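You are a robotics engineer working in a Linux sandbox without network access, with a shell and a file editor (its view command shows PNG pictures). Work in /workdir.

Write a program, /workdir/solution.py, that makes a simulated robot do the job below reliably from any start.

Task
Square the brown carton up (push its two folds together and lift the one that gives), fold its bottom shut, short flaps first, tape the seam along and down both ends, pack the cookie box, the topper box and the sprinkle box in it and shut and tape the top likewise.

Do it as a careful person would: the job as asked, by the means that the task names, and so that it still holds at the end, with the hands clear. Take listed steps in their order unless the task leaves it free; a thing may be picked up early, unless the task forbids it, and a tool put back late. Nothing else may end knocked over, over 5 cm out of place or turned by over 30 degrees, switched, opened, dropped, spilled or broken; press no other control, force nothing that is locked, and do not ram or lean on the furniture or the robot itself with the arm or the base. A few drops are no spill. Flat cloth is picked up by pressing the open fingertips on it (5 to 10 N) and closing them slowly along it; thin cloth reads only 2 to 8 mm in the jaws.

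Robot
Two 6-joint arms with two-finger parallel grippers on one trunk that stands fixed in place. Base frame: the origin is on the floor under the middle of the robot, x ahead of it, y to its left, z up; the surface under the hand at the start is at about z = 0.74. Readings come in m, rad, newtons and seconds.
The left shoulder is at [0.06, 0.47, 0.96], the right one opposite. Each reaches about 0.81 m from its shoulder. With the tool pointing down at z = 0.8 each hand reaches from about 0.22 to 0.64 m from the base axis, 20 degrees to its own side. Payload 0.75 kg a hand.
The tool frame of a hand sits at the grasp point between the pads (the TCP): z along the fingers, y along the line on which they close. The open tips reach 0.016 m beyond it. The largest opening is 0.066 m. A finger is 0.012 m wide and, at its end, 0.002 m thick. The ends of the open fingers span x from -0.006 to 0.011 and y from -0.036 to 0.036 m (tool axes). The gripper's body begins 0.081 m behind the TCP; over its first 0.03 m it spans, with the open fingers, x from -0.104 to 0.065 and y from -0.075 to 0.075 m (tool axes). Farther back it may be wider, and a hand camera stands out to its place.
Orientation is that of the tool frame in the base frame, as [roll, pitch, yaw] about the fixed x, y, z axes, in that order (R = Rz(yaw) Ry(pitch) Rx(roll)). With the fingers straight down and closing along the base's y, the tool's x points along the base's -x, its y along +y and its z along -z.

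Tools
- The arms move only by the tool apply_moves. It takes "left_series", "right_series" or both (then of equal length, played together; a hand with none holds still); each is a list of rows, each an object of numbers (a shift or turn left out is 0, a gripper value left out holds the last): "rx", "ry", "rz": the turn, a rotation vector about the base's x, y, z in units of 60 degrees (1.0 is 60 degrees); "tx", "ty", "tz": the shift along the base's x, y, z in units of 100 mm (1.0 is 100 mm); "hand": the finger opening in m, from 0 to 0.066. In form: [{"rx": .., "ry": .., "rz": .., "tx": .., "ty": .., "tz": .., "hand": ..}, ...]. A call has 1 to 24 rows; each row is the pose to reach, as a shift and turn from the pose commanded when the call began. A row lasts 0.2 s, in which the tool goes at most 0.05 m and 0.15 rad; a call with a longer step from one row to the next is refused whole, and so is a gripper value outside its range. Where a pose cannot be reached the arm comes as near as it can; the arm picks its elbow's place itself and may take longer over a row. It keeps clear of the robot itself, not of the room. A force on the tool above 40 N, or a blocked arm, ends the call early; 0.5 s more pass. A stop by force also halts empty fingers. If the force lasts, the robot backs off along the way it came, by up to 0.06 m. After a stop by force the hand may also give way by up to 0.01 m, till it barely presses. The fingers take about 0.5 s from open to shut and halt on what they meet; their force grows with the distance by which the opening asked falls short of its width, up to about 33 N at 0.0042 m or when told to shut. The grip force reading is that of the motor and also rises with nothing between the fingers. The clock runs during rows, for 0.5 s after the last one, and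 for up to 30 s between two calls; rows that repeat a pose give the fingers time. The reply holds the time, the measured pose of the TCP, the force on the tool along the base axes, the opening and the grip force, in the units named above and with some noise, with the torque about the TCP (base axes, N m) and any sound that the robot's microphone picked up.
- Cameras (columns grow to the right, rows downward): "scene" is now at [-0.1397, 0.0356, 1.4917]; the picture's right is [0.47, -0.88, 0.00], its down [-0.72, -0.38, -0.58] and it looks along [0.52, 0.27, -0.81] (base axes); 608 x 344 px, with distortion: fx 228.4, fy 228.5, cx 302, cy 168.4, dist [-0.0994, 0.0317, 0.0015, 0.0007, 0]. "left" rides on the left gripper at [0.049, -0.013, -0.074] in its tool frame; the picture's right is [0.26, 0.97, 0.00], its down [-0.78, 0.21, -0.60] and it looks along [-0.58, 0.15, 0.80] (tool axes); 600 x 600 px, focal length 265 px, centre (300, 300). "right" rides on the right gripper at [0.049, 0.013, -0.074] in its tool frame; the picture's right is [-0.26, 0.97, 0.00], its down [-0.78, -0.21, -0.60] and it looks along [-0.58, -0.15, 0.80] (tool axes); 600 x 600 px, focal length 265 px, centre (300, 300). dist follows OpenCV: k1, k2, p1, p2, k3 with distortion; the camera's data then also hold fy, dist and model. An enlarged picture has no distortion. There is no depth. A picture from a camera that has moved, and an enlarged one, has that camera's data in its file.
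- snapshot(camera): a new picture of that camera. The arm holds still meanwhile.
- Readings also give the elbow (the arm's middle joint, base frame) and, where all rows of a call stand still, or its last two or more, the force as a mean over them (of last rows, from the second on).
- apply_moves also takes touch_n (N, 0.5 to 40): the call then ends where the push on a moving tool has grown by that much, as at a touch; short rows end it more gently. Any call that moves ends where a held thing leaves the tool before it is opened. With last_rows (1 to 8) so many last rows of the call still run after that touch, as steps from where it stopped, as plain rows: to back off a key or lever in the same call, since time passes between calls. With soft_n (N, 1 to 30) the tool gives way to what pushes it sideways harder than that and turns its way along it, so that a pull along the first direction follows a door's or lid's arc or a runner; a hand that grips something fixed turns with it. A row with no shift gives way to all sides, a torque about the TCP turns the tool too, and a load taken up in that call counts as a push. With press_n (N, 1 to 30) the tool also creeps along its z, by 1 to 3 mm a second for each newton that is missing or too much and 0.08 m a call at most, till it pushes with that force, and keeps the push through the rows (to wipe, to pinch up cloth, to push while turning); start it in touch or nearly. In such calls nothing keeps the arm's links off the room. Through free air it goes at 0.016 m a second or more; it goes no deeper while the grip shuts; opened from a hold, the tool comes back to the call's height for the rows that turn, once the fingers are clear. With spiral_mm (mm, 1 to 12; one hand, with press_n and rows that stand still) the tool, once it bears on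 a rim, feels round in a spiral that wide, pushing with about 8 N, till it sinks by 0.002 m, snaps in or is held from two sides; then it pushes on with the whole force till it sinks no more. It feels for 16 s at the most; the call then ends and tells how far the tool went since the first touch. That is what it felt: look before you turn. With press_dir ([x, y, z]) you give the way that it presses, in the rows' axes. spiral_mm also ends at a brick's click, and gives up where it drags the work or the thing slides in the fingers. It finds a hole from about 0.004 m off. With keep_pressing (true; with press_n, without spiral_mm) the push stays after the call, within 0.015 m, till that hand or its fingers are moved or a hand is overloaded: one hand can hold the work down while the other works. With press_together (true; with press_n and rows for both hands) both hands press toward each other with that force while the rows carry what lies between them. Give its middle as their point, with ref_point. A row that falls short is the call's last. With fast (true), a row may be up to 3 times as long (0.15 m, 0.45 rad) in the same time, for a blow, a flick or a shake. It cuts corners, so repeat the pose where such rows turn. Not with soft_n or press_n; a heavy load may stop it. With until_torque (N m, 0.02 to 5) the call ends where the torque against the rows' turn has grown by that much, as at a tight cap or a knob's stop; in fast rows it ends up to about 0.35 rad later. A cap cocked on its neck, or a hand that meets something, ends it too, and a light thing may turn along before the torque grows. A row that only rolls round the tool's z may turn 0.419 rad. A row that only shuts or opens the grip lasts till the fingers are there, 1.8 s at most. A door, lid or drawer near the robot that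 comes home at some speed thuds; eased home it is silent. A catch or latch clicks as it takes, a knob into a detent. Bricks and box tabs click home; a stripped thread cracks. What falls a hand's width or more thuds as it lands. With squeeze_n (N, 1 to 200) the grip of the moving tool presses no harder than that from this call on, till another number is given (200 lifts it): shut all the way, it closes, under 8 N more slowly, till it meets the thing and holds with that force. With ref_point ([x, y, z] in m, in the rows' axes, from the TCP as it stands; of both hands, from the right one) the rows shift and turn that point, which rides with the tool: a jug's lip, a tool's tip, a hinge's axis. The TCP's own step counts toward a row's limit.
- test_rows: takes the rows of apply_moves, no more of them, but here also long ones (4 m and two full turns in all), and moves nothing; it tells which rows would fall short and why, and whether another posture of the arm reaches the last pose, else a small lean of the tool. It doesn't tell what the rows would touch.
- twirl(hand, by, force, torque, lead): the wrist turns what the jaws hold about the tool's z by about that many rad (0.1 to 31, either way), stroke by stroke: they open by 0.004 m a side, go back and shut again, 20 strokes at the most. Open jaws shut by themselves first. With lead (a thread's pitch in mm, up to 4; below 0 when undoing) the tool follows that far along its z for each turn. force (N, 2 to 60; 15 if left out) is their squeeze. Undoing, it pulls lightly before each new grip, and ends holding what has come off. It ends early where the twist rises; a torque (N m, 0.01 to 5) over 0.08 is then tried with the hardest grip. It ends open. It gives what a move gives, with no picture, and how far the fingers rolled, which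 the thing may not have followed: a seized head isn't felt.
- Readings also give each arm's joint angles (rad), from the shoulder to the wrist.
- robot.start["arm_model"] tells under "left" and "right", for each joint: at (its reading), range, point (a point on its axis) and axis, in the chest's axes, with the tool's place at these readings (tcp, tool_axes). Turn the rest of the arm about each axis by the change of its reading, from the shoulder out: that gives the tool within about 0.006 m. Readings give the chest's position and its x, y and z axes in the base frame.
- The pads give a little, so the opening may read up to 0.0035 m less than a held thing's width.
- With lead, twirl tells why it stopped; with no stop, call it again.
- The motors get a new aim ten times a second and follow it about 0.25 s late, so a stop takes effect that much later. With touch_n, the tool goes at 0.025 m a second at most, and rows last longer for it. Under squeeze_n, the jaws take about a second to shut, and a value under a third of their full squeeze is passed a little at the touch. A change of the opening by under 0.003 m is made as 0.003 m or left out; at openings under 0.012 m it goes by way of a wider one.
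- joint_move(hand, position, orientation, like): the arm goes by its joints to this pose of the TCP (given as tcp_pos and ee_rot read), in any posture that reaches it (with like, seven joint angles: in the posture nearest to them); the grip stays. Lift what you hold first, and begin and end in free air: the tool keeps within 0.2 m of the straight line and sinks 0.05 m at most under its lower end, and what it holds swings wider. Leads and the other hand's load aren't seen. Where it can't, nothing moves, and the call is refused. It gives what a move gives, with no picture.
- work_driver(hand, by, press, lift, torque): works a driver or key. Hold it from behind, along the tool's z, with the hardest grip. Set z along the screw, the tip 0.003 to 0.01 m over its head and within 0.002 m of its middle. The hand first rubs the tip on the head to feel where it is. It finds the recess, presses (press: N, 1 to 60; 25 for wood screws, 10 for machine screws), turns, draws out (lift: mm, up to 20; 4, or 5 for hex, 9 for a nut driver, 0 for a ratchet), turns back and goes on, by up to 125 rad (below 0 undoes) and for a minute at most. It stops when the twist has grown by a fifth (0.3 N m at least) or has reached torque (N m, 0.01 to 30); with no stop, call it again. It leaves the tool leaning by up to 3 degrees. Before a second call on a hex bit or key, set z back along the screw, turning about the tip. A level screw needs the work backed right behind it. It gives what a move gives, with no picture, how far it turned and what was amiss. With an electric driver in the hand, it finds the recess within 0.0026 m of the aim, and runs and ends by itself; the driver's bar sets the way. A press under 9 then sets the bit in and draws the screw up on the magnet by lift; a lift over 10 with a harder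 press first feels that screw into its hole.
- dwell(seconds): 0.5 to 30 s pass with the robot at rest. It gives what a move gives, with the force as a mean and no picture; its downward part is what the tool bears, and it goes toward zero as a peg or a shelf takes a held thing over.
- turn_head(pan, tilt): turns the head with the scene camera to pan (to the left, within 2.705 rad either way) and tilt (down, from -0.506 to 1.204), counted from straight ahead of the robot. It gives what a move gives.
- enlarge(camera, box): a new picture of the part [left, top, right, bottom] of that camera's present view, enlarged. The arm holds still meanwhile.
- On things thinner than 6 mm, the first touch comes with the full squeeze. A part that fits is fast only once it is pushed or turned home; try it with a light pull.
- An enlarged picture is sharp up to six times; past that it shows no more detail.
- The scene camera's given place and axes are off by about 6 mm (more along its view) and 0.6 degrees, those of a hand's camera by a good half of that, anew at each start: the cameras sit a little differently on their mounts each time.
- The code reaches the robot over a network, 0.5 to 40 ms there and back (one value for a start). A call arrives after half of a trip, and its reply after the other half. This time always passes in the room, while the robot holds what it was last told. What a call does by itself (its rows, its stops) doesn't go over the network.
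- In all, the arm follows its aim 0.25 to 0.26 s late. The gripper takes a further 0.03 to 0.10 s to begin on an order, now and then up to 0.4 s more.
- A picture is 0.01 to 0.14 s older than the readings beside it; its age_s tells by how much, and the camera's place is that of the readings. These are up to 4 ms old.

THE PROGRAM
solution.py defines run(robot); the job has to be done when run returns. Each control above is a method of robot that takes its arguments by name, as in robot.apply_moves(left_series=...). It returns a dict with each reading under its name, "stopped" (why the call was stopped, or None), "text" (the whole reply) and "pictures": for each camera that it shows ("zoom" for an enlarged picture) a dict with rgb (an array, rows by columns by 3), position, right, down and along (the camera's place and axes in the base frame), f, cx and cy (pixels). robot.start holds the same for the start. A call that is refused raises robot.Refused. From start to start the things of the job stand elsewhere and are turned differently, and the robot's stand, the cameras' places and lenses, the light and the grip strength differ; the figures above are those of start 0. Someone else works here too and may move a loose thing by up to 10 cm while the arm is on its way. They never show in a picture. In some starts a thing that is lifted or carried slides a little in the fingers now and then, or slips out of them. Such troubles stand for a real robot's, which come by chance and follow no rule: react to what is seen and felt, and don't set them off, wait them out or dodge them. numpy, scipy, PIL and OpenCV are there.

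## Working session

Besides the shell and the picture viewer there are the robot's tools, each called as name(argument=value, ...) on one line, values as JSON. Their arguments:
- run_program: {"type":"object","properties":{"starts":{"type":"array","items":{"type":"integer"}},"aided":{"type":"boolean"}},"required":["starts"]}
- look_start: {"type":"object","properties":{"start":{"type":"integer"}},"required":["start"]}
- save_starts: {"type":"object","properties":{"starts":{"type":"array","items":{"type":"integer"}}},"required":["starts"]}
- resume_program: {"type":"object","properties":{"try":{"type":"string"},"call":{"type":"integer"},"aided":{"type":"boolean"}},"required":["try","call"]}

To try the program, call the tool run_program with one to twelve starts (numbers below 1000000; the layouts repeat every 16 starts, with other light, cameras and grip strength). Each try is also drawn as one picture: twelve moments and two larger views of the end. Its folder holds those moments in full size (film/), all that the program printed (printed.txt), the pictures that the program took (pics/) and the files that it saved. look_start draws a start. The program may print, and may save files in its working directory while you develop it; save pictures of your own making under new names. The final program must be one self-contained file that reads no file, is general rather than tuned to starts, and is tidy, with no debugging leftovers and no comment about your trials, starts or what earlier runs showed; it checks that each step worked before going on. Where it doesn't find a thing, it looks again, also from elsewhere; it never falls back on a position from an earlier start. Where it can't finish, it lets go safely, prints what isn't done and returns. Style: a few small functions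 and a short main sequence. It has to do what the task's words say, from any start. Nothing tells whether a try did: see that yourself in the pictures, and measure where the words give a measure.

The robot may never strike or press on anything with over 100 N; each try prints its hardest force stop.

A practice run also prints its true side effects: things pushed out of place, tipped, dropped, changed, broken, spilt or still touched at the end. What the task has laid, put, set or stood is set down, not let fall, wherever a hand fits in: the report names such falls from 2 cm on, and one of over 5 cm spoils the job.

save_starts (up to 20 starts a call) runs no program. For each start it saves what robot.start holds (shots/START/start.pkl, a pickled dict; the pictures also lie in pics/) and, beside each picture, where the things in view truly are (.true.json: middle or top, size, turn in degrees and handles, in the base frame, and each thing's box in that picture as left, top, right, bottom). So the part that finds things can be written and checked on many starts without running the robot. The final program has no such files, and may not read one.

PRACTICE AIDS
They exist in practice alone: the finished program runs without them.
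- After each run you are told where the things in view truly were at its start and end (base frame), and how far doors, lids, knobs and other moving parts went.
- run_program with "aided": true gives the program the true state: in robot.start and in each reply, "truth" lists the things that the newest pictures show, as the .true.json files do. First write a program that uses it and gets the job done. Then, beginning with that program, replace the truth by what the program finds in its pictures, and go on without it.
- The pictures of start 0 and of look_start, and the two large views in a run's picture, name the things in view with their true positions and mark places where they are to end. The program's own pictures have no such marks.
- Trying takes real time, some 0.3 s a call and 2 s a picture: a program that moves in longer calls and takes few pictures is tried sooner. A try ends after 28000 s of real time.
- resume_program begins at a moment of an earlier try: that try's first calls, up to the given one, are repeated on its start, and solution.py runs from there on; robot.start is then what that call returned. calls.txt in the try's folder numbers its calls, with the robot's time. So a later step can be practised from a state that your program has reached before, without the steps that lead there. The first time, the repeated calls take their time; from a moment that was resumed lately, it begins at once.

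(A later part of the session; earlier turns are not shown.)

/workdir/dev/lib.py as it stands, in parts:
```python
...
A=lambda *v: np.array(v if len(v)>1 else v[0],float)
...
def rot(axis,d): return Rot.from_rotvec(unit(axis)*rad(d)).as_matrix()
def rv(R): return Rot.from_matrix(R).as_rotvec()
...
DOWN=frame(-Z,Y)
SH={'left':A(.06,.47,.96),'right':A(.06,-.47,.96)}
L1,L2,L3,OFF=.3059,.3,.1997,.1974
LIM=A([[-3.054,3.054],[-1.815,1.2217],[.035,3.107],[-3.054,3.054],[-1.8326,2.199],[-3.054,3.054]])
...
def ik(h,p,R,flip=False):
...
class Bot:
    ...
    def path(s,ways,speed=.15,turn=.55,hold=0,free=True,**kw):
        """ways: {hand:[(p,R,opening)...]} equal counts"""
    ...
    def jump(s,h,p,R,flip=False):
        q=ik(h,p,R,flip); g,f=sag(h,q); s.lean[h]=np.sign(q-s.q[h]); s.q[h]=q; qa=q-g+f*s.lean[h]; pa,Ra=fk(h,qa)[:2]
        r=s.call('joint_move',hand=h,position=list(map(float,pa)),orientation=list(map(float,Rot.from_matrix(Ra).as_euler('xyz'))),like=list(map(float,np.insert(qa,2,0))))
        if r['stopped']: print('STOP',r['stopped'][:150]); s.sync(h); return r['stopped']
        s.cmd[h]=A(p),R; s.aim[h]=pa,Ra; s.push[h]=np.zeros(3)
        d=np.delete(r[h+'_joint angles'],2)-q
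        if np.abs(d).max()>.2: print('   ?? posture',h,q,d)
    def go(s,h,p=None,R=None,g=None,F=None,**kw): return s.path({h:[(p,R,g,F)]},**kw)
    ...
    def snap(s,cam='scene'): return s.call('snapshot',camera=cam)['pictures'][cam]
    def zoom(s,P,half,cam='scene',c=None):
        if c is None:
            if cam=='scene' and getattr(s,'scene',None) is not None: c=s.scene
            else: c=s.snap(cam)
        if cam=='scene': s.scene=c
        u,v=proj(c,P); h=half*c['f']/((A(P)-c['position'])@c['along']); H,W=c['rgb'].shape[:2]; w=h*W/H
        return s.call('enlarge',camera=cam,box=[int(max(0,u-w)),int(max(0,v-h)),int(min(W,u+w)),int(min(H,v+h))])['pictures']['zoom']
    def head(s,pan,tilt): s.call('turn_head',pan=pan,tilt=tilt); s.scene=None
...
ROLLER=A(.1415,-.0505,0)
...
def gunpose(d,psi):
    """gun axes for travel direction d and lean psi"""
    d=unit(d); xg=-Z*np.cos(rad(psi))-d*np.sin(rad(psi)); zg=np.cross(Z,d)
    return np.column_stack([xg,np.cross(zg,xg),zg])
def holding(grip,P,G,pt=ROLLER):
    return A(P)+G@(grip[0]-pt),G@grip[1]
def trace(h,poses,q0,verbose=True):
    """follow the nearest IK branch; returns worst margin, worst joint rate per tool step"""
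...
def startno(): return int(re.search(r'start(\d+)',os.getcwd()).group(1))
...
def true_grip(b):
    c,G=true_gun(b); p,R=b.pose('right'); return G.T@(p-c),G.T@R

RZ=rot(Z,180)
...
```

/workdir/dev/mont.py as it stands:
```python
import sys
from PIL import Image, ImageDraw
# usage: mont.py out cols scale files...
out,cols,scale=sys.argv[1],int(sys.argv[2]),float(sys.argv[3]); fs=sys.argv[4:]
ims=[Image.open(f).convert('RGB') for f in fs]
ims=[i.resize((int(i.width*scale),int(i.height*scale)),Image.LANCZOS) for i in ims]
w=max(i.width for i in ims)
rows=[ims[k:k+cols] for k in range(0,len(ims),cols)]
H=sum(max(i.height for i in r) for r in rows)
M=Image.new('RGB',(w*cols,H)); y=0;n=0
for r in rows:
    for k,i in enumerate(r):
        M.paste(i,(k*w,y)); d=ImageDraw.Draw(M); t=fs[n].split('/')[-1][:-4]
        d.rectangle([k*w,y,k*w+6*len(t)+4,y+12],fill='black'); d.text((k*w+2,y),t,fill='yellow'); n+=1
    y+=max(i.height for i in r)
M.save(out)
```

View /workdir/v/all0.png

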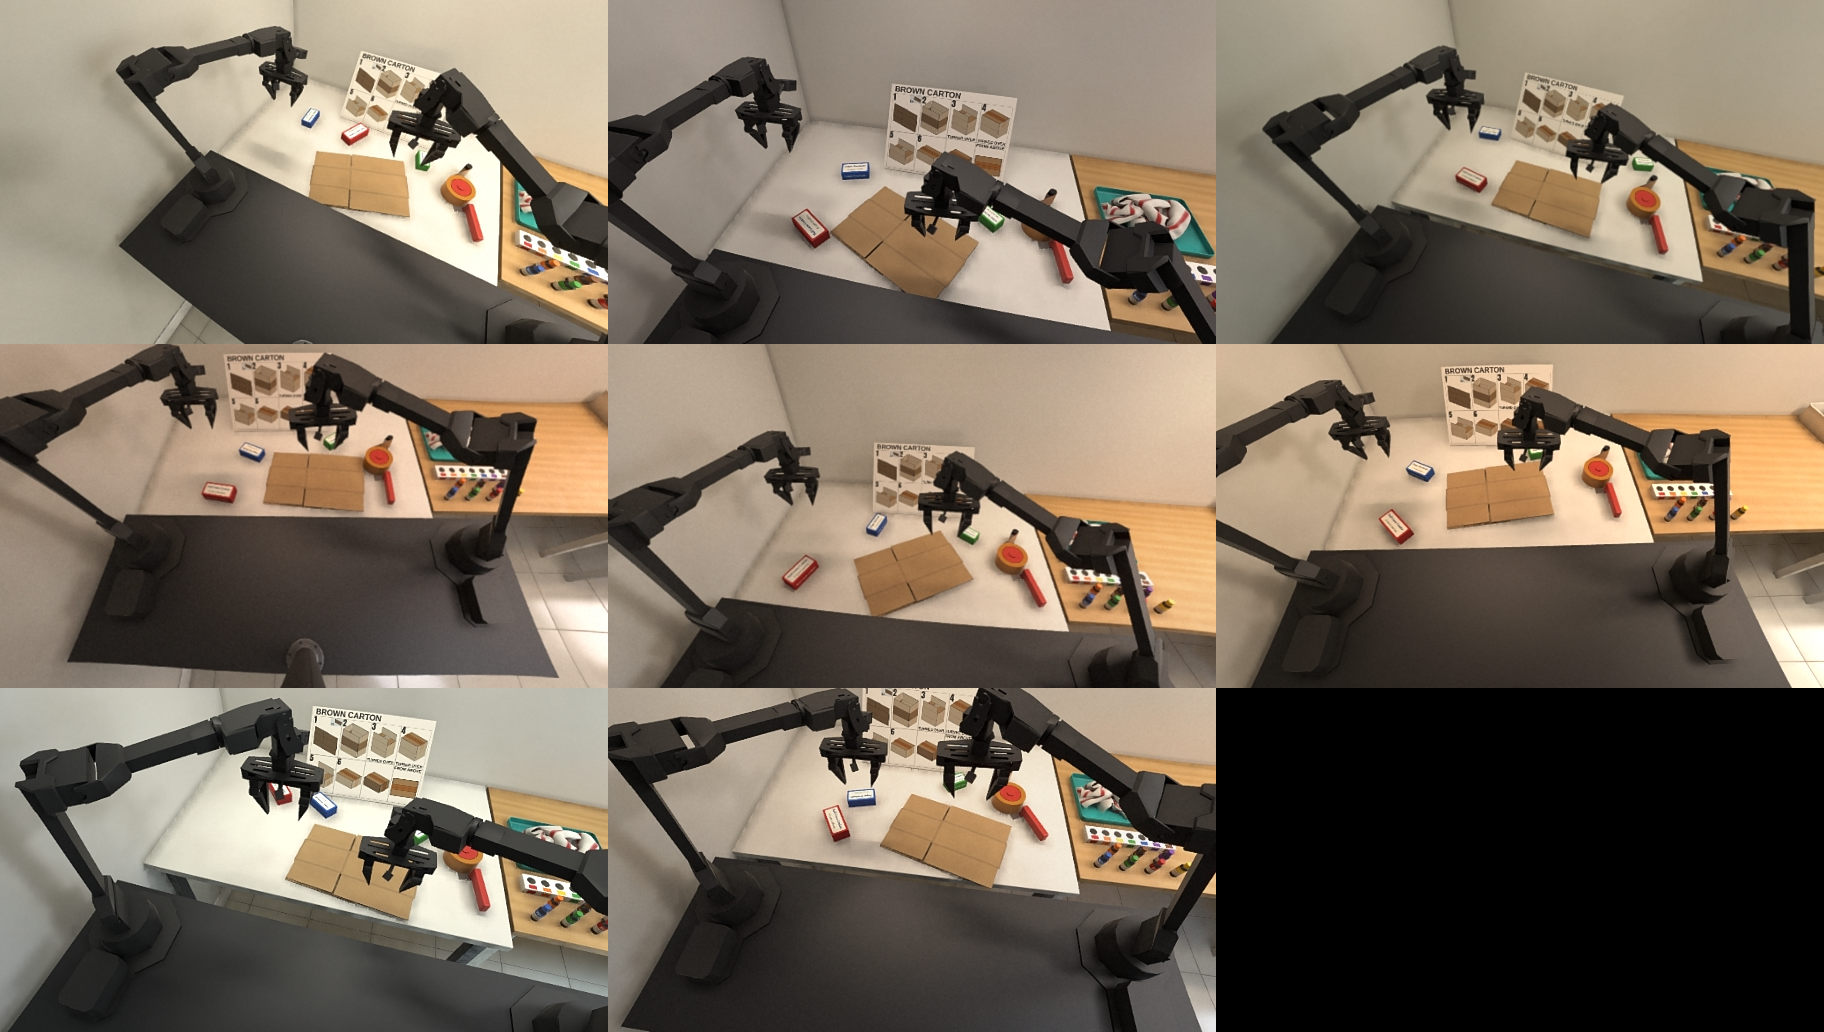

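```bash
cd /workdir; python3 - <<'E'
import pickle,glob
for f in sorted(glob.glob('runs/*/log.pkl')):
    L=pickle.load(open(f,'rb'))
    m=max([max(e[-1].get('right_finger_force',0),e[-1].get('left_finger_force',0)) for e in L if isinstance(e[-1],dict)] or [0])
    if m>5: print(f,m)
r=pickle.load(open('shots/3/start.pkl','rb')); print([k for k in r]); print(r['text'][:1500])
E
ls runs/014_start8/pics runs/015_start24/pics runs/033_start11/pics runs/036_start11/pics runs/036_start11/film
```

```text
runs/011_start11/log.pkl 25.9
runs/012_start11/log.pkl 25.5
runs/013_start11/log.pkl 25.8
runs/014_start8/log.pkl 33.1
runs/016_start8/log.pkl 33.5
runs/017_start8/log.pkl 33.4
runs/018_start11/log.pkl 25.3
runs/019_start8/log.pkl 26.0
runs/020_start11/log.pkl 25.9
runs/022_start11/log.pkl 33.5
runs/023_start11/log.pkl 26.3
runs/024_start11/log.pkl 32.7
runs/025_start11/log.pkl 26.5
runs/026_start11/log.pkl 26.1
runs/027_start11/log.pkl 26.0
runs/028_start11/log.pkl 25.9
runs/029_start11/log.pkl 26.2
runs/030_start11/log.pkl 33.4
['stopped', 'text', 'clock', 'left_tcp_pos', 'left_ee_rot', 'left_ft_force', 'left_wrist_torque', 'left_grip_width', 'left_finger_force', 'left_joint angles', 'left_elbow', 'right_tcp_pos', 'right_ee_rot', 'right_ft_force', 'right_wrist_torque', 'right_grip_width', 'right_finger_force', 'right_joint angles', 'right_elbow', 'chest position', 'chest axes', 'head pan, tilt', 'pictures', 'arm_model']
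clock: 0.0
left_tcp_pos: [0.4016, 0.322, 1.0053]
left_ee_rot: [3.133, -0.017, 3.14]
left_ft_force: [-0.8, -0.4, -0.7]
left_wrist_torque: [0.0, 0.0, 0.01]
left_grip_width: 0.0661
left_finger_force: 0.1
left_joint angles: [0.41, 0.072, 0.0, 1.667, -0.002, 1.424, 0.407]
left_elbow: [0.1342, 0.438, 1.2549]
right_tcp_pos: [0.2851, -0.039, 1.0383]
right_ee_rot: [-3.122, -0.01, -3.135]
right_ft_force: [0.5, -0.1, 0.0]
right_wrist_torque: [-0.02, 0.02, 0.01]
right_grip_width: 0.0661
right_finger_force: 0.0
right_joint angles: [1.089, 0.489, 0.0, 0.946, 0.002, 1.73, 1.082]
right_elbow: [0.1499, -0.2991, 1.197]
chest position: [0.0001, -0.0002, 0.96]
chest axes: [[1.0, 0.0004, 0.0], [-0.0004, 1.0, 0.0], [0.0, 0.0, 1.0]]
head pan, tilt: [0.017, 1.093]
runs/014_start8/pics:
000_left.json
000_left.png
000_right.json
000_right.png
000_scene.json
000_scene.png
007_scene.json
007_scene.png
008_zoom.json
008_zoom.png
010_zoom.json
010_zoom.png
012_zoom.json
012_zoom.png
013_right.json
013_right.png
018_zoom.json
018_zoom.png
019_right.json
019_right.png

runs/015_start24/pics:
000_left.json
000_left.png
000_right.json
000_right.png
000_scene.json
000_scene.png
013_scene.json
013_scene.png
014_zoom.json
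014_zoom.png
015_right.json
015_right.png

runs/033_start11/pics:
138_right.json
138_right.png
150_left.json
150_left.png
155_left.json
155_left.png
156_scene.json
156_scene.png
157_zoom.json
157_zoom.png

runs/036_start11/film:
00_151s.png
01_151s.png
02_159s.png
03_159s.png
04_168s.png
05_168s.png
06_178s.png
07_178s.png
08_178s.png
09_178s.png
10_178s.png
11_178s.png

runs/036_start11/pics:
194_scene.json
194_scene.png
195_zoom.json
195_zoom.png
```

```bash
cd /workdir; grep -h "" runs/015_start*/printed.txt | cut -c1-220 | head -40; python dev/mont.py v/a.png 2 1 runs/014_start8/pics/008_zoom.png runs/014_start8/pics/012_zoom.png runs/033_start11/pics/157_zoom.png runs/036_start11/film/11_178s.png runs/014_start8/pics/013_right.png runs/033_start11/pics/138_right.png
```

```text
(30, -0.048, -0.009)
[5 t=7 rt=12] at | r p=[ 0.412 -0.347  0.761] e=[ 5 -1  1] r=[ 0 -1  0] F=[ 0 -1  2] w=39.9
gripped [0.451, -0.315, 0.769] 10.0 0 [0.14, 0.12, -0.06] 0.0224 21.1
lifted [0.443, -0.316, 0.858] 15.0 8 [-0.11, 0.17, 0.01] 0.0219 20.8
later [0.444, -0.315, 0.86] 14.0 8 [-0.1, 0.2, 0.03] 0.0219 20.1
moved [0.443, -0.316, 0.859] 13.0 7 [-0.23, 0.3, -0.01] 0.0219 21.6
(-30, -0.04, -0.009)
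STOP stopped in row 1 (right hand): the force on the tool passed its limit at 45 N (the readings are from after the stop); the commanded pose is now the me
[5 t=7 rt=10] at | r p=[ 0.418 -0.345  0.784] e=[0 0 0] r=[0 0 0] F=[-1  0  1] w=40.1
gripped [0.454, -0.322, 0.769] 13.0 0 [0.02, 0.08, -0.08] 0.0218 33.0
lifted [0.444, -0.325, 0.845] 13.0 32 [-0.07, 0.1, 0.03] 0.0218 33.1
later [0.445, -0.325, 0.846] 13.0 32 [-0.09, 0.11, 0.04] 0.0218 32.9
moved [0.443, -0.324, 0.845] 14.0 33 [-0.15, 0.28, -0.06] 0.0218 32.9
(0, -0.04, 0.008)
[5 t=7 rt=12] at | r p=[ 0.416 -0.345  0.777] e=[1 0 0] r=[0 0 0] F=[0 0 1] w=40.0
gripped [0.452, -0.322, 0.769] 11.0 0 [0.25, 0.29, -0.07] 0.0221 33.3
lifted [0.45, -0.322, 0.861] 13.0 5 [-0.15, 0.21, -0.03] 0.0218 32.6
later [0.451, -0.322, 0.863] 13.0 5 [-0.13, 0.2, -0.02] 0.0218 33.2
moved [0.449, -0.32, 0.866] 13.0 5 [-0.21, 0.29, -0.03] 0.0218 33.6
(0, -0.04, -0.009)
[5 t=7 rt=11] at | r p=[ 0.416 -0.345  0.761] e=[1 0 1] r=[0 0 0] F=[-1 -1  6] w=40.0
gripped [0.452, -0.318, 0.769] 13.0 0 [-0.05, 0.34, -0.04] 0.0216 33.0
lifted [0.451, -0.32, 0.864] 13.0 1 [-0.14, 0.2, -0.03] 0.0216 33.0
later [0.452, -0.32, 0.866] 13.0 1 [-0.13, 0.2, -0.06] 0.0216 33.0
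moved [0.452, -0.32, 0.869] 13.0 0 [-0.21, 0.26, 0.0] 0.0216 32.7
```

View /workdir/v/a.png

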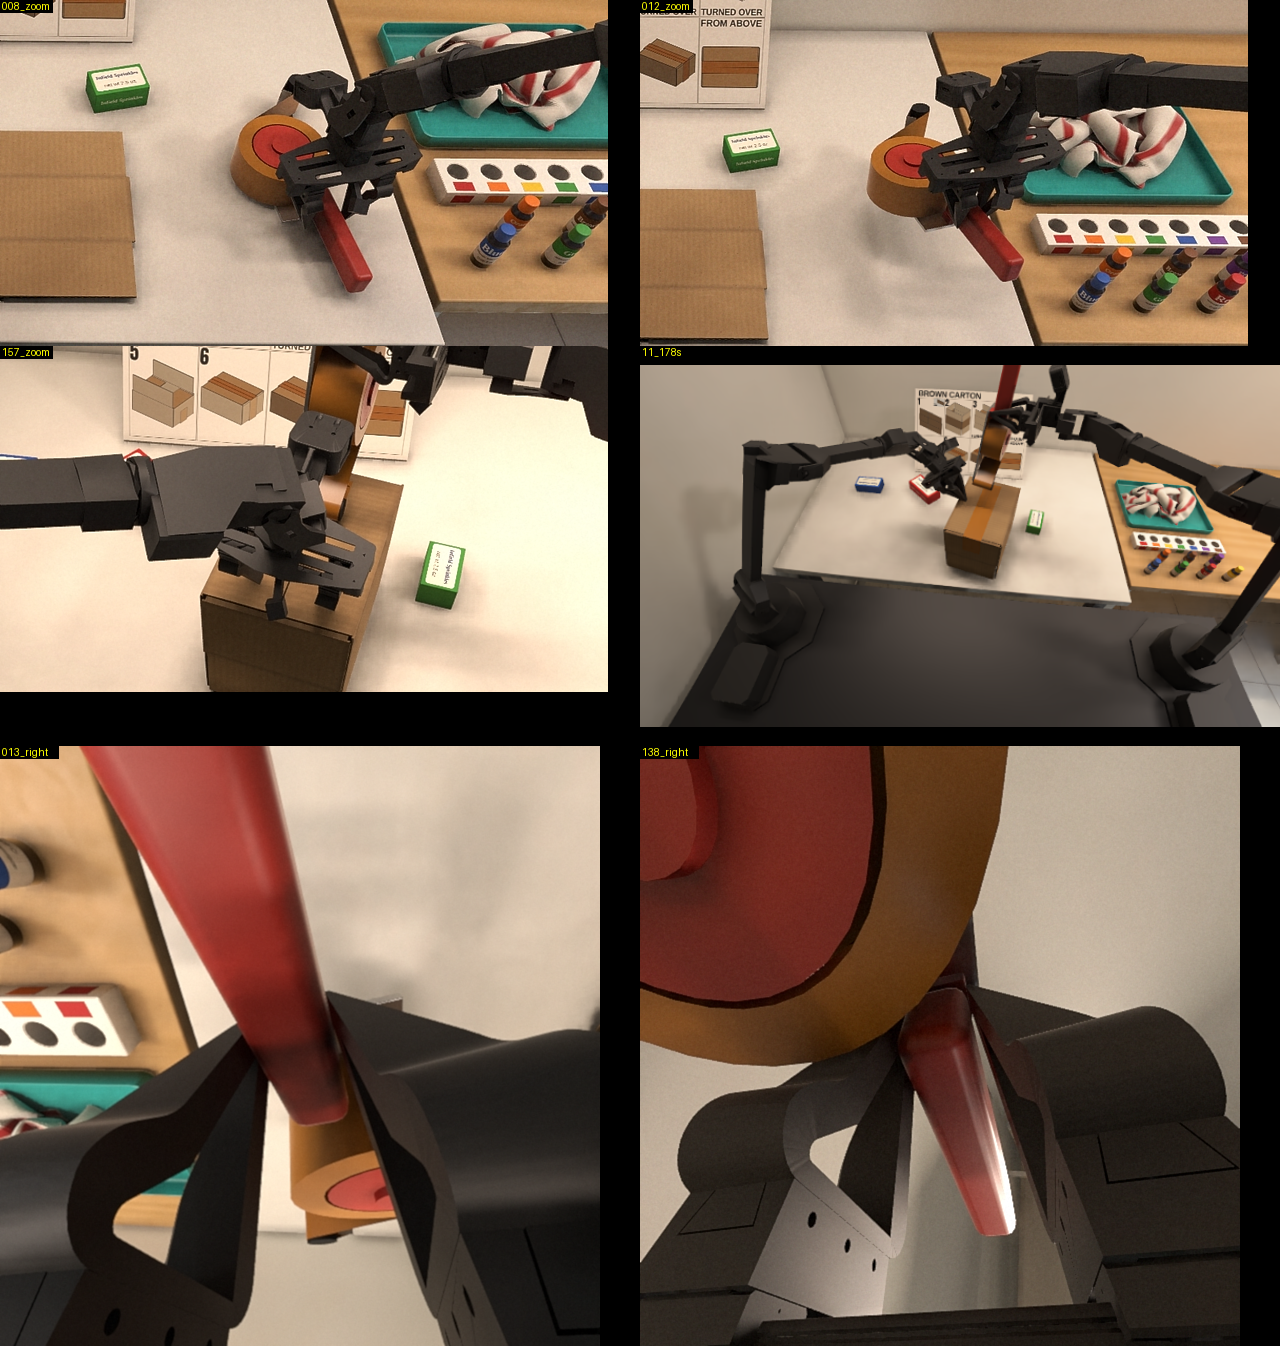

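```bash
cd /workdir; cat > dev/t3.py <<'E'
import sys; sys.path.insert(0,'/workdir/dev')
from lib import *
import itertools
BODY=A([[.03,.075,-.081],[.03,-.075,-.081],[-.03,.075,-.081],[-.03,-.075,-.081],[-.104,.021,-.096],[-.104,-.021,-.096],[-.1,.021,-.125],[-.1,-.021,-.125],[.065,.013,-.066],[0,0,-.2]])
def fastik(p,R):
    w=p-R[:,2]*L3-SH['right']; a=np.arctan2(w[1],w[0]); r=np.hypot(w[0],w[1]); d=np.hypot(r,w[2])
    if d>L1+L2-1e-4: return None,d
    b=np.arctan2(r,w[2]); u=b-np.arccos((L1*L1+d*d-L2*L2)/(2*L1*d)); f=b+np.arccos((L2*L2+d*d-L1*L1)/(2*L2*d))
    ca,sa,cf,sf=np.cos(a),np.sin(a),np.cos(f),np.sin(f)
    M=A([[ca*cf,-sa,ca*sf],[sa*cf,ca,sa*sf],[-sf,0,cf]]).T@R
    q4=np.arccos(np.clip(M[2,2],-1,1)); q3=np.arctan2(M[1,2],M[0,2]); q5=np.arctan2(M[2,1],-M[2,0])
    return A(a,u-OFF,f-u+OFF,q3,q4,q5),d
def check(cx,cy,al,beta,pf,pn,roll=True):
    g=(A(-.04,-.017,-.009),rot(Y,-beta)@DOWN@(RZ if roll else np.eye(3))); d=-rot(Z,al)@X
    out=[]
    for top in(.914,.838):
        W=[(-.14,-.05,pf),(-.135,.02,pf),(-.125,.02,(pf-8)/2),(-.11,.012,-8),(0,.012,-8),(.11,.012,-8),(.135,.02,10),(.135,.02,30),(.135,.02,pn),(.135,-.05,pn)]
        Q=[];D=0;K=9
        for s,z,psi in W:
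            p,R=holding(g,A(cx,cy,top+z)+d*s,gunpose(d,psi)); q,dd=fastik(p,R); D=max(D,dd)
            if q is None: return None
            Q.append(q); B=p+BODY@R.T; K=min(K,np.maximum(B[:,0]-.18,B[:,2]-.83).min(),B[:,2].min()-.74)
        Q=A(Q); best=-9
        for flip in(0,1):
            q=Q.copy()
            if flip: q[:,4]*=-1; q[:,3]-=np.pi; q[:,5]-=np.pi
            for j in(3,5): q[:,j]=np.unwrap(q[:,j]); q[:,j]-=2*np.pi*np.round(q[:,j].mean()/2/np.pi)
            m=min((q-LIM[:,0]).min(),(LIM[:,1]-q).min())
            if m>best: best,bf=m,flip
        out.append((D,K,best,np.abs(Q[:,4]).min(),bf))
    o=A(out); return o[:,0].max(),o[:,1].min(),o[:,2].min(),o[:,3].min(),o[0,4],o[1,4]
if __name__=='__main__':
  for beta,pf,pn in[(0,-50,80),(-20,-45,70),(25,-30,62),(35,-15,58)]:
    for al in(0,-15,-30,-45,-60):
        res=[]
        for cx in np.arange(.34,.50,.03):
            for cy in np.arange(-.09,.04,.03):
                r=check(cx,cy,al,beta,pf,pn)
                if r: res.append((min((.575-r[0])/.02,r[1]/.015,r[2]/.15,(r[3]-.15)/.15),cx,cy,r))
        res.sort(reverse=True)
        for x in res[:1]+[y for y in res if y[2]>-.035][:1]: print(beta,al,'score %.1f c=%.2f,%.2f'%x[:3],np.round(x[3],3))
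E
python3 dev/t3.py
```

```text
0 -15 score -3.8 c=0.40,-0.06 [ 0.605 -0.057 -0.231  0.551  1.     1.   ]
0 -15 score -3.8 c=0.37,0.03 [ 0.606 -0.057 -0.256  0.455  1.     1.   ]
0 -30 score -2.0 c=0.49,-0.09 [ 0.604 -0.03  -0.206  0.483  1.     1.   ]
0 -30 score -3.1 c=0.46,0.03 [ 0.6   -0.046 -0.147  0.354  1.     1.   ]
0 -45 score 0.8 c=0.49,-0.03 [0.539 0.011 0.116 0.439 1.    1.   ]
0 -45 score 0.8 c=0.49,-0.03 [0.539 0.011 0.116 0.439 1.    1.   ]
0 -60 score 0.2 c=0.43,-0.09 [0.564 0.012 0.027 0.558 1.    1.   ]
-20 0 score -2.5 c=0.37,-0.09 [ 0.6   -0.038 -0.212  1.062  1.     1.   ]
-20 0 score -2.5 c=0.34,-0.03 [ 0.597 -0.038 -0.173  0.97   1.     1.   ]
-20 -15 score -1.5 c=0.43,-0.06 [ 0.597 -0.023 -0.177  0.882  1.     1.   ]
-20 -15 score -2.5 c=0.40,0.03 [ 0.603 -0.038 -0.244  0.727  1.     1.   ]
-20 -30 score -0.4 c=0.49,-0.06 [ 0.579 -0.006 -0.058  0.784  1.     1.   ]
-20 -30 score -0.7 c=0.49,-0.03 [ 0.587 -0.006 -0.102  0.723  1.     1.   ]
-20 -45 score 1.4 c=0.49,-0.09 [0.497 0.028 0.217 0.789 1.    1.   ]
-20 -45 score 1.2 c=0.49,-0.03 [0.51  0.028 0.184 0.659 1.    1.   ]
-20 -60 score 1.4 c=0.43,-0.09 [0.51  0.023 0.211 0.802 1.    1.   ]
-20 -60 score 0.1 c=0.43,-0.03 [0.568 0.023 0.02  0.684 1.    1.   ]
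25 -15 score -0.6 c=0.34,-0.09 [0.572 0.01  0.368 0.058 0.    1.   ]
25 -15 score -0.7 c=0.34,-0.03 [0.589 0.01  0.293 0.062 0.    1.   ]
25 -30 score 0.3 c=0.40,-0.09 [0.551 0.01  0.45  0.196 0.    1.   ]
25 -30 score -0.3 c=0.40,0.00 [0.571 0.01  0.374 0.103 0.    0.   ]
25 -45 score 0.0 c=0.37,-0.09 [0.528 0.01  0.37  0.152 0.    1.   ]
25 -45 score -0.4 c=0.43,-0.03 [0.583 0.01  0.165 0.106 0.    1.   ]
35 -15 score 0.5 c=0.34,-0.09 [0.563 0.031 0.588 0.228 0.    0.   ]
35 -15 score -0.5 c=0.34,-0.03 [0.584 0.031 0.505 0.264 0.    0.   ]
35 -30 score 1.2 c=0.40,-0.09 [0.551 0.031 0.638 0.325 0.    0.   ]
35 -30 score 0.8 c=0.37,0.00 [0.553 0.031 0.382 0.274 0.    0.   ]
35 -45 score 0.7 c=0.46,-0.09 [0.555 0.031 0.367 0.251 0.    0.   ]
```

```bash
cd /workdir; cat runs/033_start11/solution.py; cat runs/032_start11/solution.py | head -30; cat runs/033_start11/printed.txt | cut -c1-200 | head -20
```

```text
import sys; sys.path.insert(0,'/workdir/dev')
from lib import *
def run(robot):
    b=resume(robot,32,104); b.n=107; h='right'
    c,a=standing(b); Q=rot(Z,a); d=-Q@X; l=Q@Y
    def look(tag,cam=False):
        b.auto(); cg,G=true_gun(b); r=cg+G@ROLLER-standing(b)[0]; g=true_grip(b)
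        print(b.n,tag,'roller s,l,z',np.round(A(r@d,r@l,r[2])*1000,1),'beta %.0f'%-deg(rv(g[1]@GRIP[1].T))[1],'Tq %.2f'%(A(b.r['right_wrist_torque'])@l),b.r['right_grip_width'],b.r['right_ft_force'],b.r.get('heard'))
        if cam: b.snap('left')
    P=lambda s,z,psi,F=(0,0,0): holding(g,c+d*s+Z*z,gunpose(d,psi))+(None,A(F)+2.5*Z)
    g=true_grip(b); print(g[0],deg(rv(g[1]@GRIP[1].T)))
    b.go(h,*P(-.135,-.005,-8)); b.go(h); look('before')
    b.path({h:[P(-.1255,-.005,-8),P(-.1255,-.005,-8,d*2)]},speed=.03,free=False); look('on wall')
    for z,F in((.005,2),(.015,3),(.025,4),(.035,4),(.045,4)):
        b.path({h:[P(-.1255,z,-8,d*F)]},speed=.03,free=False); look('up %d'%F)
    b.path({h:[P(-.125,.057,-8,d*4),P(-.118,.064,-8,d*3),P(-.105,.064,-8,d*2)]},speed=.03,free=False); look('corner',1)
    for s,F in((-.09,2),(-.075,4),(-.06,6),(-.04,8)):
        b.path({h:[P(s,.062,-5,d*1-Z*F)]},speed=.04,free=False); look('top %d'%F,F>7)
    b.zoom(c+.06*Z,.17)
import sys; sys.path.insert(0,'/workdir/dev')
from lib import *
def run(robot):
    b=resume(robot,29,92); b.n=93; h='right'
    c,a=standing(b); Q=rot(Z,a); d=-Q@X; l=Q@Y
    def look(tag,cam=False):
        b.auto(); cg,G=true_gun(b); r=cg+G@ROLLER-standing(b)[0]; g=true_grip(b)
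        print(b.n,tag,'roller s,l,z',np.round(A(r@d,r@l,r[2])*1000,1),'beta %.0f'%-deg(rv(g[1]@GRIP[1].T))[1],'Tq %.2f'%(A(b.r['right_wrist_torque'])@l),b.r['right_grip_width'],b.r['right_ft_force'],b.r.get('heard'))
        if cam: b.snap('left')
    b.go('left',F=-Z*13,free=False)
    W=rearing(A(.452,-.321,.769),10); p,R=W[0]
    b.go(h,g=.04); b.jump(h,p+.12*Z,R,True); b.go(h,p+.04*Z); b.go(h); b.go(h,p); b.go(h)
    b.grip(h,0,hold=2); look('held')
    b.path({h:[w+(None,1.5*Z) for w in W[1:]]},free=False); look('reared'); b.snap()
    P=lambda s,z,psi,F=(0,0,0): holding(g,c+d*s+Z*z,gunpose(d,psi))+(None,A(F)+2.5*Z)
    g=GRIP; p,R,_,F=P(-.14,.04,-10)
    b.path({h:[(p+A(-.03,-.15,0),R,None,F),P(-.14,.04,-8)]}); look('hanging',1); b.snap(); b.snap('right')
    g=true_grip(b); print(g[0],deg(rv(g[1]@GRIP[1].T)))
    b.go(h,*P(-.135,-.005,-8)); b.go(h); look('before')
    b.path({h:[P(-.1255,-.005,-8),P(-.1255,-.005,-8,d*2)]},speed=.03,free=False); look('on wall')
    for z,F in((.005,2),(.015,3),(.025,4),(.035,4),(.045,4)):
        b.path({h:[P(-.1255,z,-8,d*F)]},speed=.03,free=False); look('up %d'%F)
    b.path({h:[P(-.125,.057,-8,d*4),P(-.118,.064,-8,d*3),P(-.105,.064,-8,d*2)]},speed=.03,free=False); look('corner',1)
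    for s,F in((-.09,2),(-.075,4),(-.06,6),(-.04,8)):
        b.path({h:[P(s,.062,-5,d*1-Z*F)]},speed=.04,free=False); look('top %d'%F,F>7)
    b.zoom(c+.06*Z,.17)
[-0.0346 -0.0316 -0.005 ] [ 0.0023 -2.008   0.1331]
109 before roller s,l,z [-134.6   -4.4   -6.5] beta 1 Tq -0.02 0.0219 [8.5, 4.6, -6.1] None
110 on wall roller s,l,z [-127.1   -2.4   -8.6] beta 2 Tq -0.22 0.0219 [8.8, 3.3, -6.2] None
111 up 2 roller s,l,z [-126.9    3.2    8.5] beta 2 Tq -0.17 0.0219 [2.1, -0.6, -8.5] None
112 up 3 roller s,l,z [-125.9    3.5   17.4] beta 2 Tq -0.26 0.0219 [2.5, -0.4, -8.6] None
113 up 4 roller s,l,z [-126.2    3.4   27.8] beta 2 Tq -0.37 0.0219 [3.5, 1.0, -8.5] None
114 up 4 roller s,l,z [-126.6    4.7   36.5] beta 2 Tq -0.44 0.0219 [3.3, -0.5, -7.6] None
115 up 4 roller s,l,z [-123.8    8.8   51.2] beta 3 Tq -0.25 0.0219 [1.9, -0.4, -7.4] None
116 corner roller s,l,z [-99.2   3.6  62.4] beta 2 Tq 0.10 0.0219 [9.3, 4.2, -3.5] None
118 top 2 roller s,l,z [-88.1   1.5  62.6] beta 2 Tq 0.17 0.0219 [8.0, 3.3, -1.9] None
   !! 119 {'heard': 'rip'}
119 top 4 roller s,l,z [-72.5   1.9  61.6] beta 2 Tq 0.26 0.0219 [7.0, 3.4, -1.2] rip
120 top 6 roller s,l,z [-58.6   0.8  61.5] beta 2 Tq 0.29 0.0219 [6.9, 3.9, 1.6] None
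   !! 121 {'heard': 'rip'}
121 top 8 roller s,l,z [-38.3  -1.3  60.9] beta 2 Tq 0.37 0.0219 [6.4, 3.9, 2.1] rip
```

```bash
cd /workdir; cat > dev/t4.py <<'E'
import sys; sys.path.insert(0,'/workdir/dev')
from lib import *
def grip(beta,roll,x=-.04): return (A(x,-.017,-.009),rot(Y,-beta)@DOWN@(RZ if roll else np.eye(3)))
def rear(g,P0,yaw,to=-30,steps=((0,0,0),(10,12,.15),(22,32,.5),(35,62,1))):
    out=[]; foot=A(P0)+rot(Z,yaw)@(ROLLER-.029*Z)
    for pitch,roll,k in steps:
        G=rot(Z,yaw+k*(to-yaw))@rot(Y,pitch)@rot(X,roll); low=.012*np.hypot(G[2,0],G[2,1])
        out.append(holding(g,foot+Z*(low-.002),G,ROLLER-.029*Z))
    return out
if __name__=='__main__':
  for beta,roll in((25,0),(35,1)):
    g=grip(beta,roll); d=-rot(Z,-30)@X; c=A(.37,0,.914)
    W=rear(g,A(.452,-.321,.769),10)+[holding(g,c+d*s+Z*z,gunpose(d,psi)) for s,z,psi in((-.2,.02,-20),(-.135,-.05,-15),(0,.012,-8),(.135,.02,10),(.135,-.05,58),(.135,-.125,58),(-.135,-.125,-15))]
    for flip in(0,1):
        print(beta,roll,flip); trace('right',W,ik('right',*W[0],flip))
E
python3 dev/t4.py
```

```text
25 0 0
   [ 0.416 -0.345  0.758] [ 0.39  0.4   2.32 -1.67  0.09  1.86] wrist [ 0.33 -0.36  0.94] 0.78 0.00
   [ 0.424 -0.33   0.799] [ 0.3   0.31  2.18  0.35  0.36 -0.01] wrist [ 0.37 -0.37  0.99] 0.78 0.58
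   [ 0.45  -0.302  0.846] [0.22 0.3  2.04 0.75 0.63 0.04] wrist [ 0.41 -0.39  1.02] 0.78 0.58
   [ 0.49  -0.285  0.885] [ 0.17  0.29  2.15  1.69  0.59 -0.18] wrist [ 0.39 -0.41  1.  ] 0.78 0.58
   [ 0.629 -0.139  1.093] [0.31 0.64 0.9  1.05 0.98 2.29] wrist [ 0.56 -0.31  1.17] 0.58 0.58
   [ 0.56  -0.099  1.031] [0.44 0.46 1.41 1.27 0.69 1.89] wrist [ 0.49 -0.27  1.11] 0.58 0.58
   [ 0.425 -0.021  1.101] [0.79 0.17 1.61 0.89 0.38 2.3 ] wrist [ 0.34 -0.18  1.18] 0.58 0.58
   [0.259 0.075 1.119] [ 1.33  0.17  1.55 -0.85  0.45  3.9 ] wrist [ 0.16 -0.07  1.2 ] -0.85 0.58
   [0.14  0.143 0.989] [ 1.72  0.64  1.38 -1.58  1.    4.05] wrist [-0.01  0.02  1.03] -1.11 0.58
   [0.14  0.143 0.914] [ 1.72  0.78  1.41 -1.69  1.02  4.25] wrist [-0.01  0.02  0.96] -1.19 0.58
   [ 0.56  -0.099  0.956] [ 0.44  0.56  1.51 -4.76  0.65  7.86] wrist [ 0.49 -0.27  1.04] -4.80 0.58
25 0 1
   [ 0.416 -0.345  0.758] [ 0.39  0.4   2.32  1.48 -0.09 -1.28] wrist [ 0.33 -0.36  0.94] 0.78 0.00
   [ 0.424 -0.33   0.799] [ 0.3   0.31  2.18  3.49 -0.36 -3.15] wrist [ 0.37 -0.37  0.99] -0.44 0.58
   [ 0.45  -0.302  0.846] [ 0.22  0.3   2.04  3.9  -0.63 -3.11] wrist [ 0.41 -0.39  1.02] -0.84 0.58
   [ 0.49  -0.285  0.885] [ 0.17  0.29  2.15  4.83 -0.59 -3.32] wrist [ 0.39 -0.41  1.  ] -1.77 0.58
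   [ 0.629 -0.139  1.093] [ 0.31  0.64  0.9   4.19 -0.98 -0.85] wrist [ 0.56 -0.31  1.17] -1.77 0.58
   [ 0.56  -0.099  1.031] [ 0.44  0.46  1.41  4.41 -0.69 -1.25] wrist [ 0.49 -0.27  1.11] -1.77 0.58
   [ 0.425 -0.021  1.101] [ 0.79  0.17  1.61  4.03 -0.38 -0.84] wrist [ 0.34 -0.18  1.18] -1.77 0.58
   [0.259 0.075 1.119] [ 1.33  0.17  1.55  2.29 -0.45  0.76] wrist [ 0.16 -0.07  1.2 ] -1.77 0.58
   [0.14  0.143 0.989] [ 1.72  0.64  1.38  1.56 -1.    0.91] wrist [-0.01  0.02  1.03] -1.77 0.58
   [0.14  0.143 0.914] [ 1.72  0.78  1.41  1.45 -1.02  1.1 ] wrist [-0.01  0.02  0.96] -1.77 0.58
   [ 0.56  -0.099  0.956] [ 0.44  0.56  1.51 -1.62 -0.65  4.71] wrist [ 0.49 -0.27  1.04] -1.77 0.58
35 1 0
   [ 0.416 -0.345  0.758] [ 0.41  0.42  2.42 -2.72  0.33 -0.21] wrist [ 0.3  -0.36  0.92] 0.33 0.00
   [ 0.424 -0.33   0.799] [ 0.34  0.28  2.3  -2.59 -0.09 -0.18] wrist [ 0.34 -0.37  0.98] 0.24 1.03
   [ 0.45  -0.302  0.846] [ 0.28  0.24  2.15 -2.35 -0.39  0.04] wrist [ 0.38 -0.38  1.02] 0.24 1.03
   [ 0.49  -0.285  0.885] [ 0.26  0.23  2.19 -1.31 -0.35 -0.25] wrist [ 0.37 -0.38  1.01] 0.24 1.03
   [ 0.629 -0.139  1.093] [ 0.32  0.8   0.51 -2.32 -1.24  2.56] wrist [ 0.58 -0.3   1.2 ] 0.24 1.03
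   [ 0.56  -0.099  1.031] [ 0.45  0.5   1.24 -2.22 -0.82  2.23] wrist [ 0.5  -0.26  1.14] 0.24 1.03
   [ 0.425 -0.021  1.101] [ 0.79  0.21  1.44 -2.62 -0.61  2.66] wrist [ 0.36 -0.17  1.21] 0.24 1.03
   [0.259 0.075 1.119] [ 1.33  0.22  1.37 -3.68 -0.69  3.6 ] wrist [ 0.16 -0.06  1.23] -0.63 1.03
   [0.14  0.143 0.989] [ 1.74  0.72  1.18 -4.51 -1.15  3.84] wrist [-0.03  0.05  1.05] -1.46 1.03
   [0.14  0.143 0.914] [ 1.74  0.84  1.23 -4.59 -1.13  4.02] wrist [-0.03  0.05  0.97] -1.53 1.03
   [ 0.56  -0.099  0.956] [ 0.45  0.58  1.37 -5.18  0.71  5.11] wrist [ 0.5  -0.26  1.07] -3.12 1.46
35 1 1
   [ 0.416 -0.345  0.758] [ 0.41  0.42  2.42  0.42 -0.33  2.93] wrist [ 0.3  -0.36  0.92] 0.12 0.00
   [ 0.424 -0.33   0.799] [0.34 0.28 2.3  0.55 0.09 2.96] wrist [ 0.34 -0.37  0.98] -0.07 1.03
   [ 0.45  -0.302  0.846] [0.28 0.24 2.15 0.79 0.39 3.18] wrist [ 0.38 -0.38  1.02] -0.13 1.03
   [ 0.49  -0.285  0.885] [0.26 0.23 2.19 1.83 0.35 2.9 ] wrist [ 0.37 -0.38  1.01] -0.13 1.03
   [ 0.629 -0.139  1.093] [0.32 0.8  0.51 0.82 1.24 5.7 ] wrist [ 0.58 -0.3   1.2 ] -2.64 1.03
   [ 0.56  -0.099  1.031] [0.45 0.5  1.24 0.92 0.82 5.37] wrist [ 0.5  -0.26  1.14] -2.64 1.03
   [ 0.425 -0.021  1.101] [0.79 0.21 1.44 0.52 0.61 5.81] wrist [ 0.36 -0.17  1.21] -2.75 1.03
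   [0.259 0.075 1.119] [ 1.33  0.22  1.37 -0.54  0.69  6.74] wrist [ 0.16 -0.06  1.23] -3.69 1.03
   [0.14  0.143 0.989] [ 1.74  0.72  1.18 -1.37  1.15  6.99] wrist [-0.03  0.05  1.05] -3.99 1.03
   [0.14  0.143 0.914] [ 1.74  0.84  1.23 -1.44  1.13  7.17] wrist [-0.03  0.05  0.97] -4.11 1.03
   [ 0.56  -0.099  0.956] [ 0.45  0.58  1.37 -2.04 -0.71  8.26] wrist [ 0.5  -0.26  1.07] -6.03 1.46
```

```bash
cd /workdir; cat > solution.py <<'E'
import sys; sys.path.insert(0,'/workdir/dev')
from lib import *
from t4 import grip,rear
def plan(beta):
    g=grip(beta,1,-.043 if beta<0 else -.04); d=-rot(Z,-10)@X
    W=rear(g,A(.452,-.321,.769),10,-10,((0,7*(beta<10),0),(10,18,.15),(22,40,.5),(32,70,1)))
    P=lambda z,psi,F=0:holding(g,A(.58,-.27,.752+z),gunpose(d,psi))+(None,(2.5-F)*Z)
    return g,d,W,P
def run(robot):
    b=Bot(robot); h='right'; b.head(-.3,.9)
    beta={8:0,24:35,40:-15,56:43}[startno()]
    g,d,W,P=plan(beta); l=np.cross(d,Z)
    p,R=W[0]; b.go(h,g=0); print('empty',b.r['right_finger_force']); b.go(h,g=.04); b.jump(h,p-.1*R[:,2],R,beta<10); b.go(h,p-.04*R[:,2]); b.go(h); b.go(h,p); b.go(h)
    def look(tag):
        t=true_grip(b); print(tag,np.round(deg(rv(t[1]@g[1].T))),'Tq %.2f'%(A(b.r['right_wrist_torque'])@l),b.r['right_grip_width'],b.r['right_finger_force'])
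    b.grip(h,0,hold=2,squeeze_n=20); look('held')
    b.path({h:[w+(None,1.5*Z) for w in W[1:]]},free=False); look('reared')
    b.path({h:[P(.02,55)]},hold=2); look('hang'); b.zoom(A(.5,-.27,.82),.15); b.snap(h)
    for F in(0,3,5,7,9,11,13):
        b.path({h:[P(0,55,F)]},speed=.04,free=False,hold=2); look(F)
    b.path({h:[P(.02,55)]},hold=2); look('hang')
if __name__=='__main__':
    for beta in(0,35,-15,43):
        g,d,W,P=plan(beta); print(beta,trace('right',W+[P(.02,55)[:2]],ik('right',*W[0],beta<10),0))
E
python3 solution.py
```

```text
0 (np.float64(0.1130909291678126), np.float64(0.05267150842443158), array([ 0.0962,  0.618 ,  2.0442, -1.3293, -1.4471, -0.4956]))
35 (np.float64(-2.1420135154266107), np.float64(0.38284601663825213), array([ 0.3067,  0.2814,  2.3531, -3.901 ,  0.8312,  2.4535]))
-15 (np.float64(0.07757967975122115), np.float64(0.046428147996396385), array([ 0.086 ,  0.7638,  1.8521, -1.4574, -1.6774, -0.4478]))
43 (np.float64(-1.8759057899879168), np.float64(0.1831112522867424), array([ 0.3916,  0.2259,  2.3751, -3.6738,  0.6763,  2.3317]))
```

```bash
cd /workdir; cat > dev/t5.py <<'E'
import sys; sys.path.insert(0,'/workdir/dev')
from lib import *
from t4 import grip
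from t3 import fastik
def rear(g,P0,yaw,steps):
    out=[]; foot=A(P0)+rot(Z,yaw)@(ROLLER-.029*Z)
    for y,pitch,roll in steps:
        G=rot(Z,y)@rot(Y,pitch)@rot(X,roll); low=.012*np.hypot(G[2,0],G[2,1])
        out.append(holding(g,foot+Z*(low-.002),G,ROLLER-.029*Z))
    return out
if __name__=='__main__':
  g=grip(35,1)
  for P0,yaw in(((.452,-.321,.769),10),((.396,-.309,.769),25),((.412,-.208,.769),0),((.532,-.335,.769),8)):
    print(P0,yaw)
    for y,p,r in((yaw,0,0),(yaw,20,0),(yaw-20,20,0),(-20,30,0),(-40,30,0),(-40,30,25),(-60,35,0),(-60,40,25),(-60,45,50),(-40,35,60),(-90,60,20),(-120,70,0)):
        q,d=fastik(*rear(g,P0,yaw,[(y,p,r)])[0]); print('  ',y,p,r,q.round(2))
E
python3 dev/t5.py
```

```text
(0.452, -0.321, 0.769) 10
   10 0 0 [ 0.41  0.42  2.42 -2.72  0.33 -0.21]
   10 20 0 [ 0.35  0.27  2.12 -0.1   0.5  -2.88]
   -10 20 0 [ 0.53  0.37  1.94 -0.28  0.65 -2.23]
   -20 30 0 [ 0.49  0.47  1.62 -0.08  0.99 -2.26]
   -40 30 0 [ 0.53  0.64  1.32 -0.09  1.15 -1.88]
   -40 30 25 [ 0.47  0.41  1.72  0.03  0.63 -1.76]
   -60 35 0 [ 0.48  0.86  0.85 -0.    1.42 -1.62]
   -60 40 25 [ 0.42  0.54  1.41  0.1   0.85 -1.46]
   -60 45 50 [ 0.39  0.36  1.78  0.16  0.33 -1.25]
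   -40 35 60 [0.38 0.25 2.13 2.1  0.15 2.81]
   -90 60 20 [ 0.22  0.65  1.15  0.38  1.   -1.24]
   -120 70 0 [ 0.08  0.71  1.06  0.57  1.07 -1.16]
(0.396, -0.309, 0.769) 25
   25 0 0 [0.38 0.38 2.59 3.06 0.44 0.02]
   25 20 0 [0.39 0.16 2.29 0.03 0.43 3.07]
   5 20 0 [ 0.62  0.23  2.18 -0.26  0.52 -2.4 ]
   -20 30 0 [ 0.65  0.42  1.71 -0.09  0.97 -2.09]
   -40 30 0 [ 0.68  0.59  1.41 -0.09  1.13 -1.73]
   -40 30 25 [ 0.64  0.36  1.81 -0.08  0.6  -1.51]
   -60 35 0 [ 0.61  0.77  1.03 -0.    1.34 -1.49]
   -60 40 25 [ 0.57  0.47  1.53  0.03  0.78 -1.28]
   -60 45 50 [ 0.57  0.29  1.89 -0.21  0.29 -0.76]
   -40 35 60 [ 0.6   0.2   2.22 -2.88  0.12  1.66]
   -90 60 20 [ 0.35  0.51  1.39  0.35  0.86 -1.14]
   -120 70 0 [ 0.2   0.54  1.36  0.58  0.9  -1.14]
(0.412, -0.208, 0.769) 0
   0 0 0 [ 0.89  0.49  2.24 -1.57  0.46 -0.78]
   0 20 0 [ 0.72  0.33  2.01 -0.3   0.63 -2.19]
   -20 20 0 [ 0.81  0.5   1.71 -0.32  0.85 -1.78]
   -20 30 0 [ 0.71  0.5   1.57 -0.09  1.03 -2.04]
   -40 30 0 [ 0.72  0.69  1.23 -0.09  1.21 -1.69]
   -40 30 25 [ 0.7   0.44  1.68 -0.1   0.66 -1.44]
   -60 35 0 [ 0.65  0.91  0.77 -0.    1.46 -1.44]
   -60 40 25 [ 0.62  0.55  1.39  0.01  0.84 -1.21]
   -60 45 50 [ 0.63  0.36  1.77 -0.29  0.35 -0.64]
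   -40 35 60 [ 0.67  0.26  2.11 -2.27  0.12  1.1 ]
   -90 60 20 [ 0.41  0.58  1.26  0.31  0.89 -1.04]
   -120 70 0 [ 0.27  0.59  1.27  0.54  0.9  -1.04]
(0.532, -0.335, 0.769) 8
   8 0 0 [ 0.29  0.52  2.16 -2.59  0.17 -0.42]
   8 20 0 [ 0.26  0.44  1.81 -0.05  0.63 -2.98]
   -12 20 0 [ 0.41  0.54  1.63 -0.22  0.77 -2.38]
   -20 30 0 [ 0.38  0.67  1.27 -0.06  1.14 -2.38]
   -40 30 0 [ 0.43  0.89  0.85 -0.08  1.36 -2.  ]
   -40 30 25 [ 0.36  0.61  1.39  0.08  0.78 -1.89]Traceback (most recent call last):
  File "/workdir/dev/t5.py", line 16, in <module>
    q,d=fastik(*rear(g,P0,yaw,[(y,p,r)])[0]); print('  ',y,p,r,q.round(2))
                                                               ^^^^^^^
AttributeError: 'NoneType' object has no attribute 'round'
```

```bash
cd /workdir; cat > solution.py <<'E'
import sys; sys.path.insert(0,'/workdir/dev')
from lib import *
from t4 import grip
from t5 import rear
def plan(beta):
    g=grip(beta,1,-.043 if beta<0 else -.04); d=-rot(Z,-10 if beta<10 else -45)@X
    W=rear(g,A(.452,-.321,.769),10,((10,0,7),(7,10,18),(0,22,40),(-10,32,70)) if beta<10 else((10,0,0),(-10,5,0),(-22,20,0),(-30,35,5)))
    P=lambda z,psi,F=0:holding(g,A(.58,-.27,.752+z),gunpose(d,psi))+(None,(2.5-F)*Z)
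    return g,d,W,P
def run(robot):
    b=Bot(robot); h='right'; b.head(-.3,.9)
    beta={8:0,24:35,40:-15,56:43,72:35}[startno()]
    g,d,W,P=plan(beta); l=np.cross(d,Z)
    p,R=W[0]; b.go(h,g=0); print('empty',b.r['right_finger_force']); b.go(h,g=.04); b.jump(h,p-.1*R[:,2],R,beta<10); b.go(h,p-.04*R[:,2]); b.go(h); b.go(h,p); b.go(h)
    def look(tag):
        t=true_grip(b); print(tag,np.round(deg(rv(t[1]@g[1].T))),'Tq %.2f'%(A(b.r['right_wrist_torque'])@l),b.r['right_grip_width'],b.r['right_finger_force'])
    b.grip(h,0,hold=2,squeeze_n=20); look('held')
    b.path({h:[w+(None,1.5*Z) for w in W[1:]]},free=False); look('reared')
    b.path({h:[P(.02,50)]},hold=2); look('hang'); b.zoom(A(.5,-.27,.82),.15); b.snap(h)
    for F in(0,3,5,7,9,11,13):
        b.path({h:[P(0,50,F)]},speed=.04,free=False,hold=2); look(F)
    b.path({h:[P(.02,50)]},hold=2); look('hang')
if __name__=='__main__':
    for beta in(0,35,-15,43):
        g,d,W,P=plan(beta); print(beta,trace('right',W+[P(.02,50)[:2]],ik('right',*W[0],beta<10),beta==35))
E
python3 solution.py
```

```text
0 (np.float64(0.1130909291678126), np.float64(0.047393111342054706), array([ 0.0876,  0.605 ,  2.0028, -1.3438, -1.4386, -0.354 ]))
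   [ 0.416 -0.345  0.758] [ 0.41  0.42  2.42 -2.72  0.33 -0.21] wrist [ 0.3  -0.36  0.92] 0.33 0.00
   [ 0.43  -0.282  0.775] [ 0.65  0.45  2.15 -1.16  0.41 -1.26] wrist [ 0.33 -0.26  0.95] 0.33 0.17
   [ 0.461 -0.254  0.823] [ 0.59  0.47  1.77 -0.31  0.78 -1.96] wrist [ 0.41 -0.23  1.02] 0.33 0.17
   [ 0.499 -0.251  0.868] [ 0.45  0.53  1.46  0.04  1.1  -2.14] wrist [ 0.49 -0.26  1.07] 0.33 0.17
   [ 0.503 -0.181  0.914] [ 0.73  0.37  2.08  0.76 -0.6  -1.46] wrist [ 0.33 -0.23  0.99] 0.33 1.02
35 (np.float64(0.3348288791864018), np.float64(1.0203395704319027), array([ 0.7262,  0.3659,  2.082 ,  0.7569, -0.6043, -1.4605]))
-15 (np.float64(0.07757967975122115), np.float64(0.04453652608168923), array([ 0.0801,  0.7585,  1.8185, -1.4371, -1.6841, -0.3218]))
43 (np.float64(0.23296756690174014), np.float64(0.1696792144054826), array([ 0.7735,  0.3691,  2.0067, -1.9882,  0.5967,  1.3389]))
```

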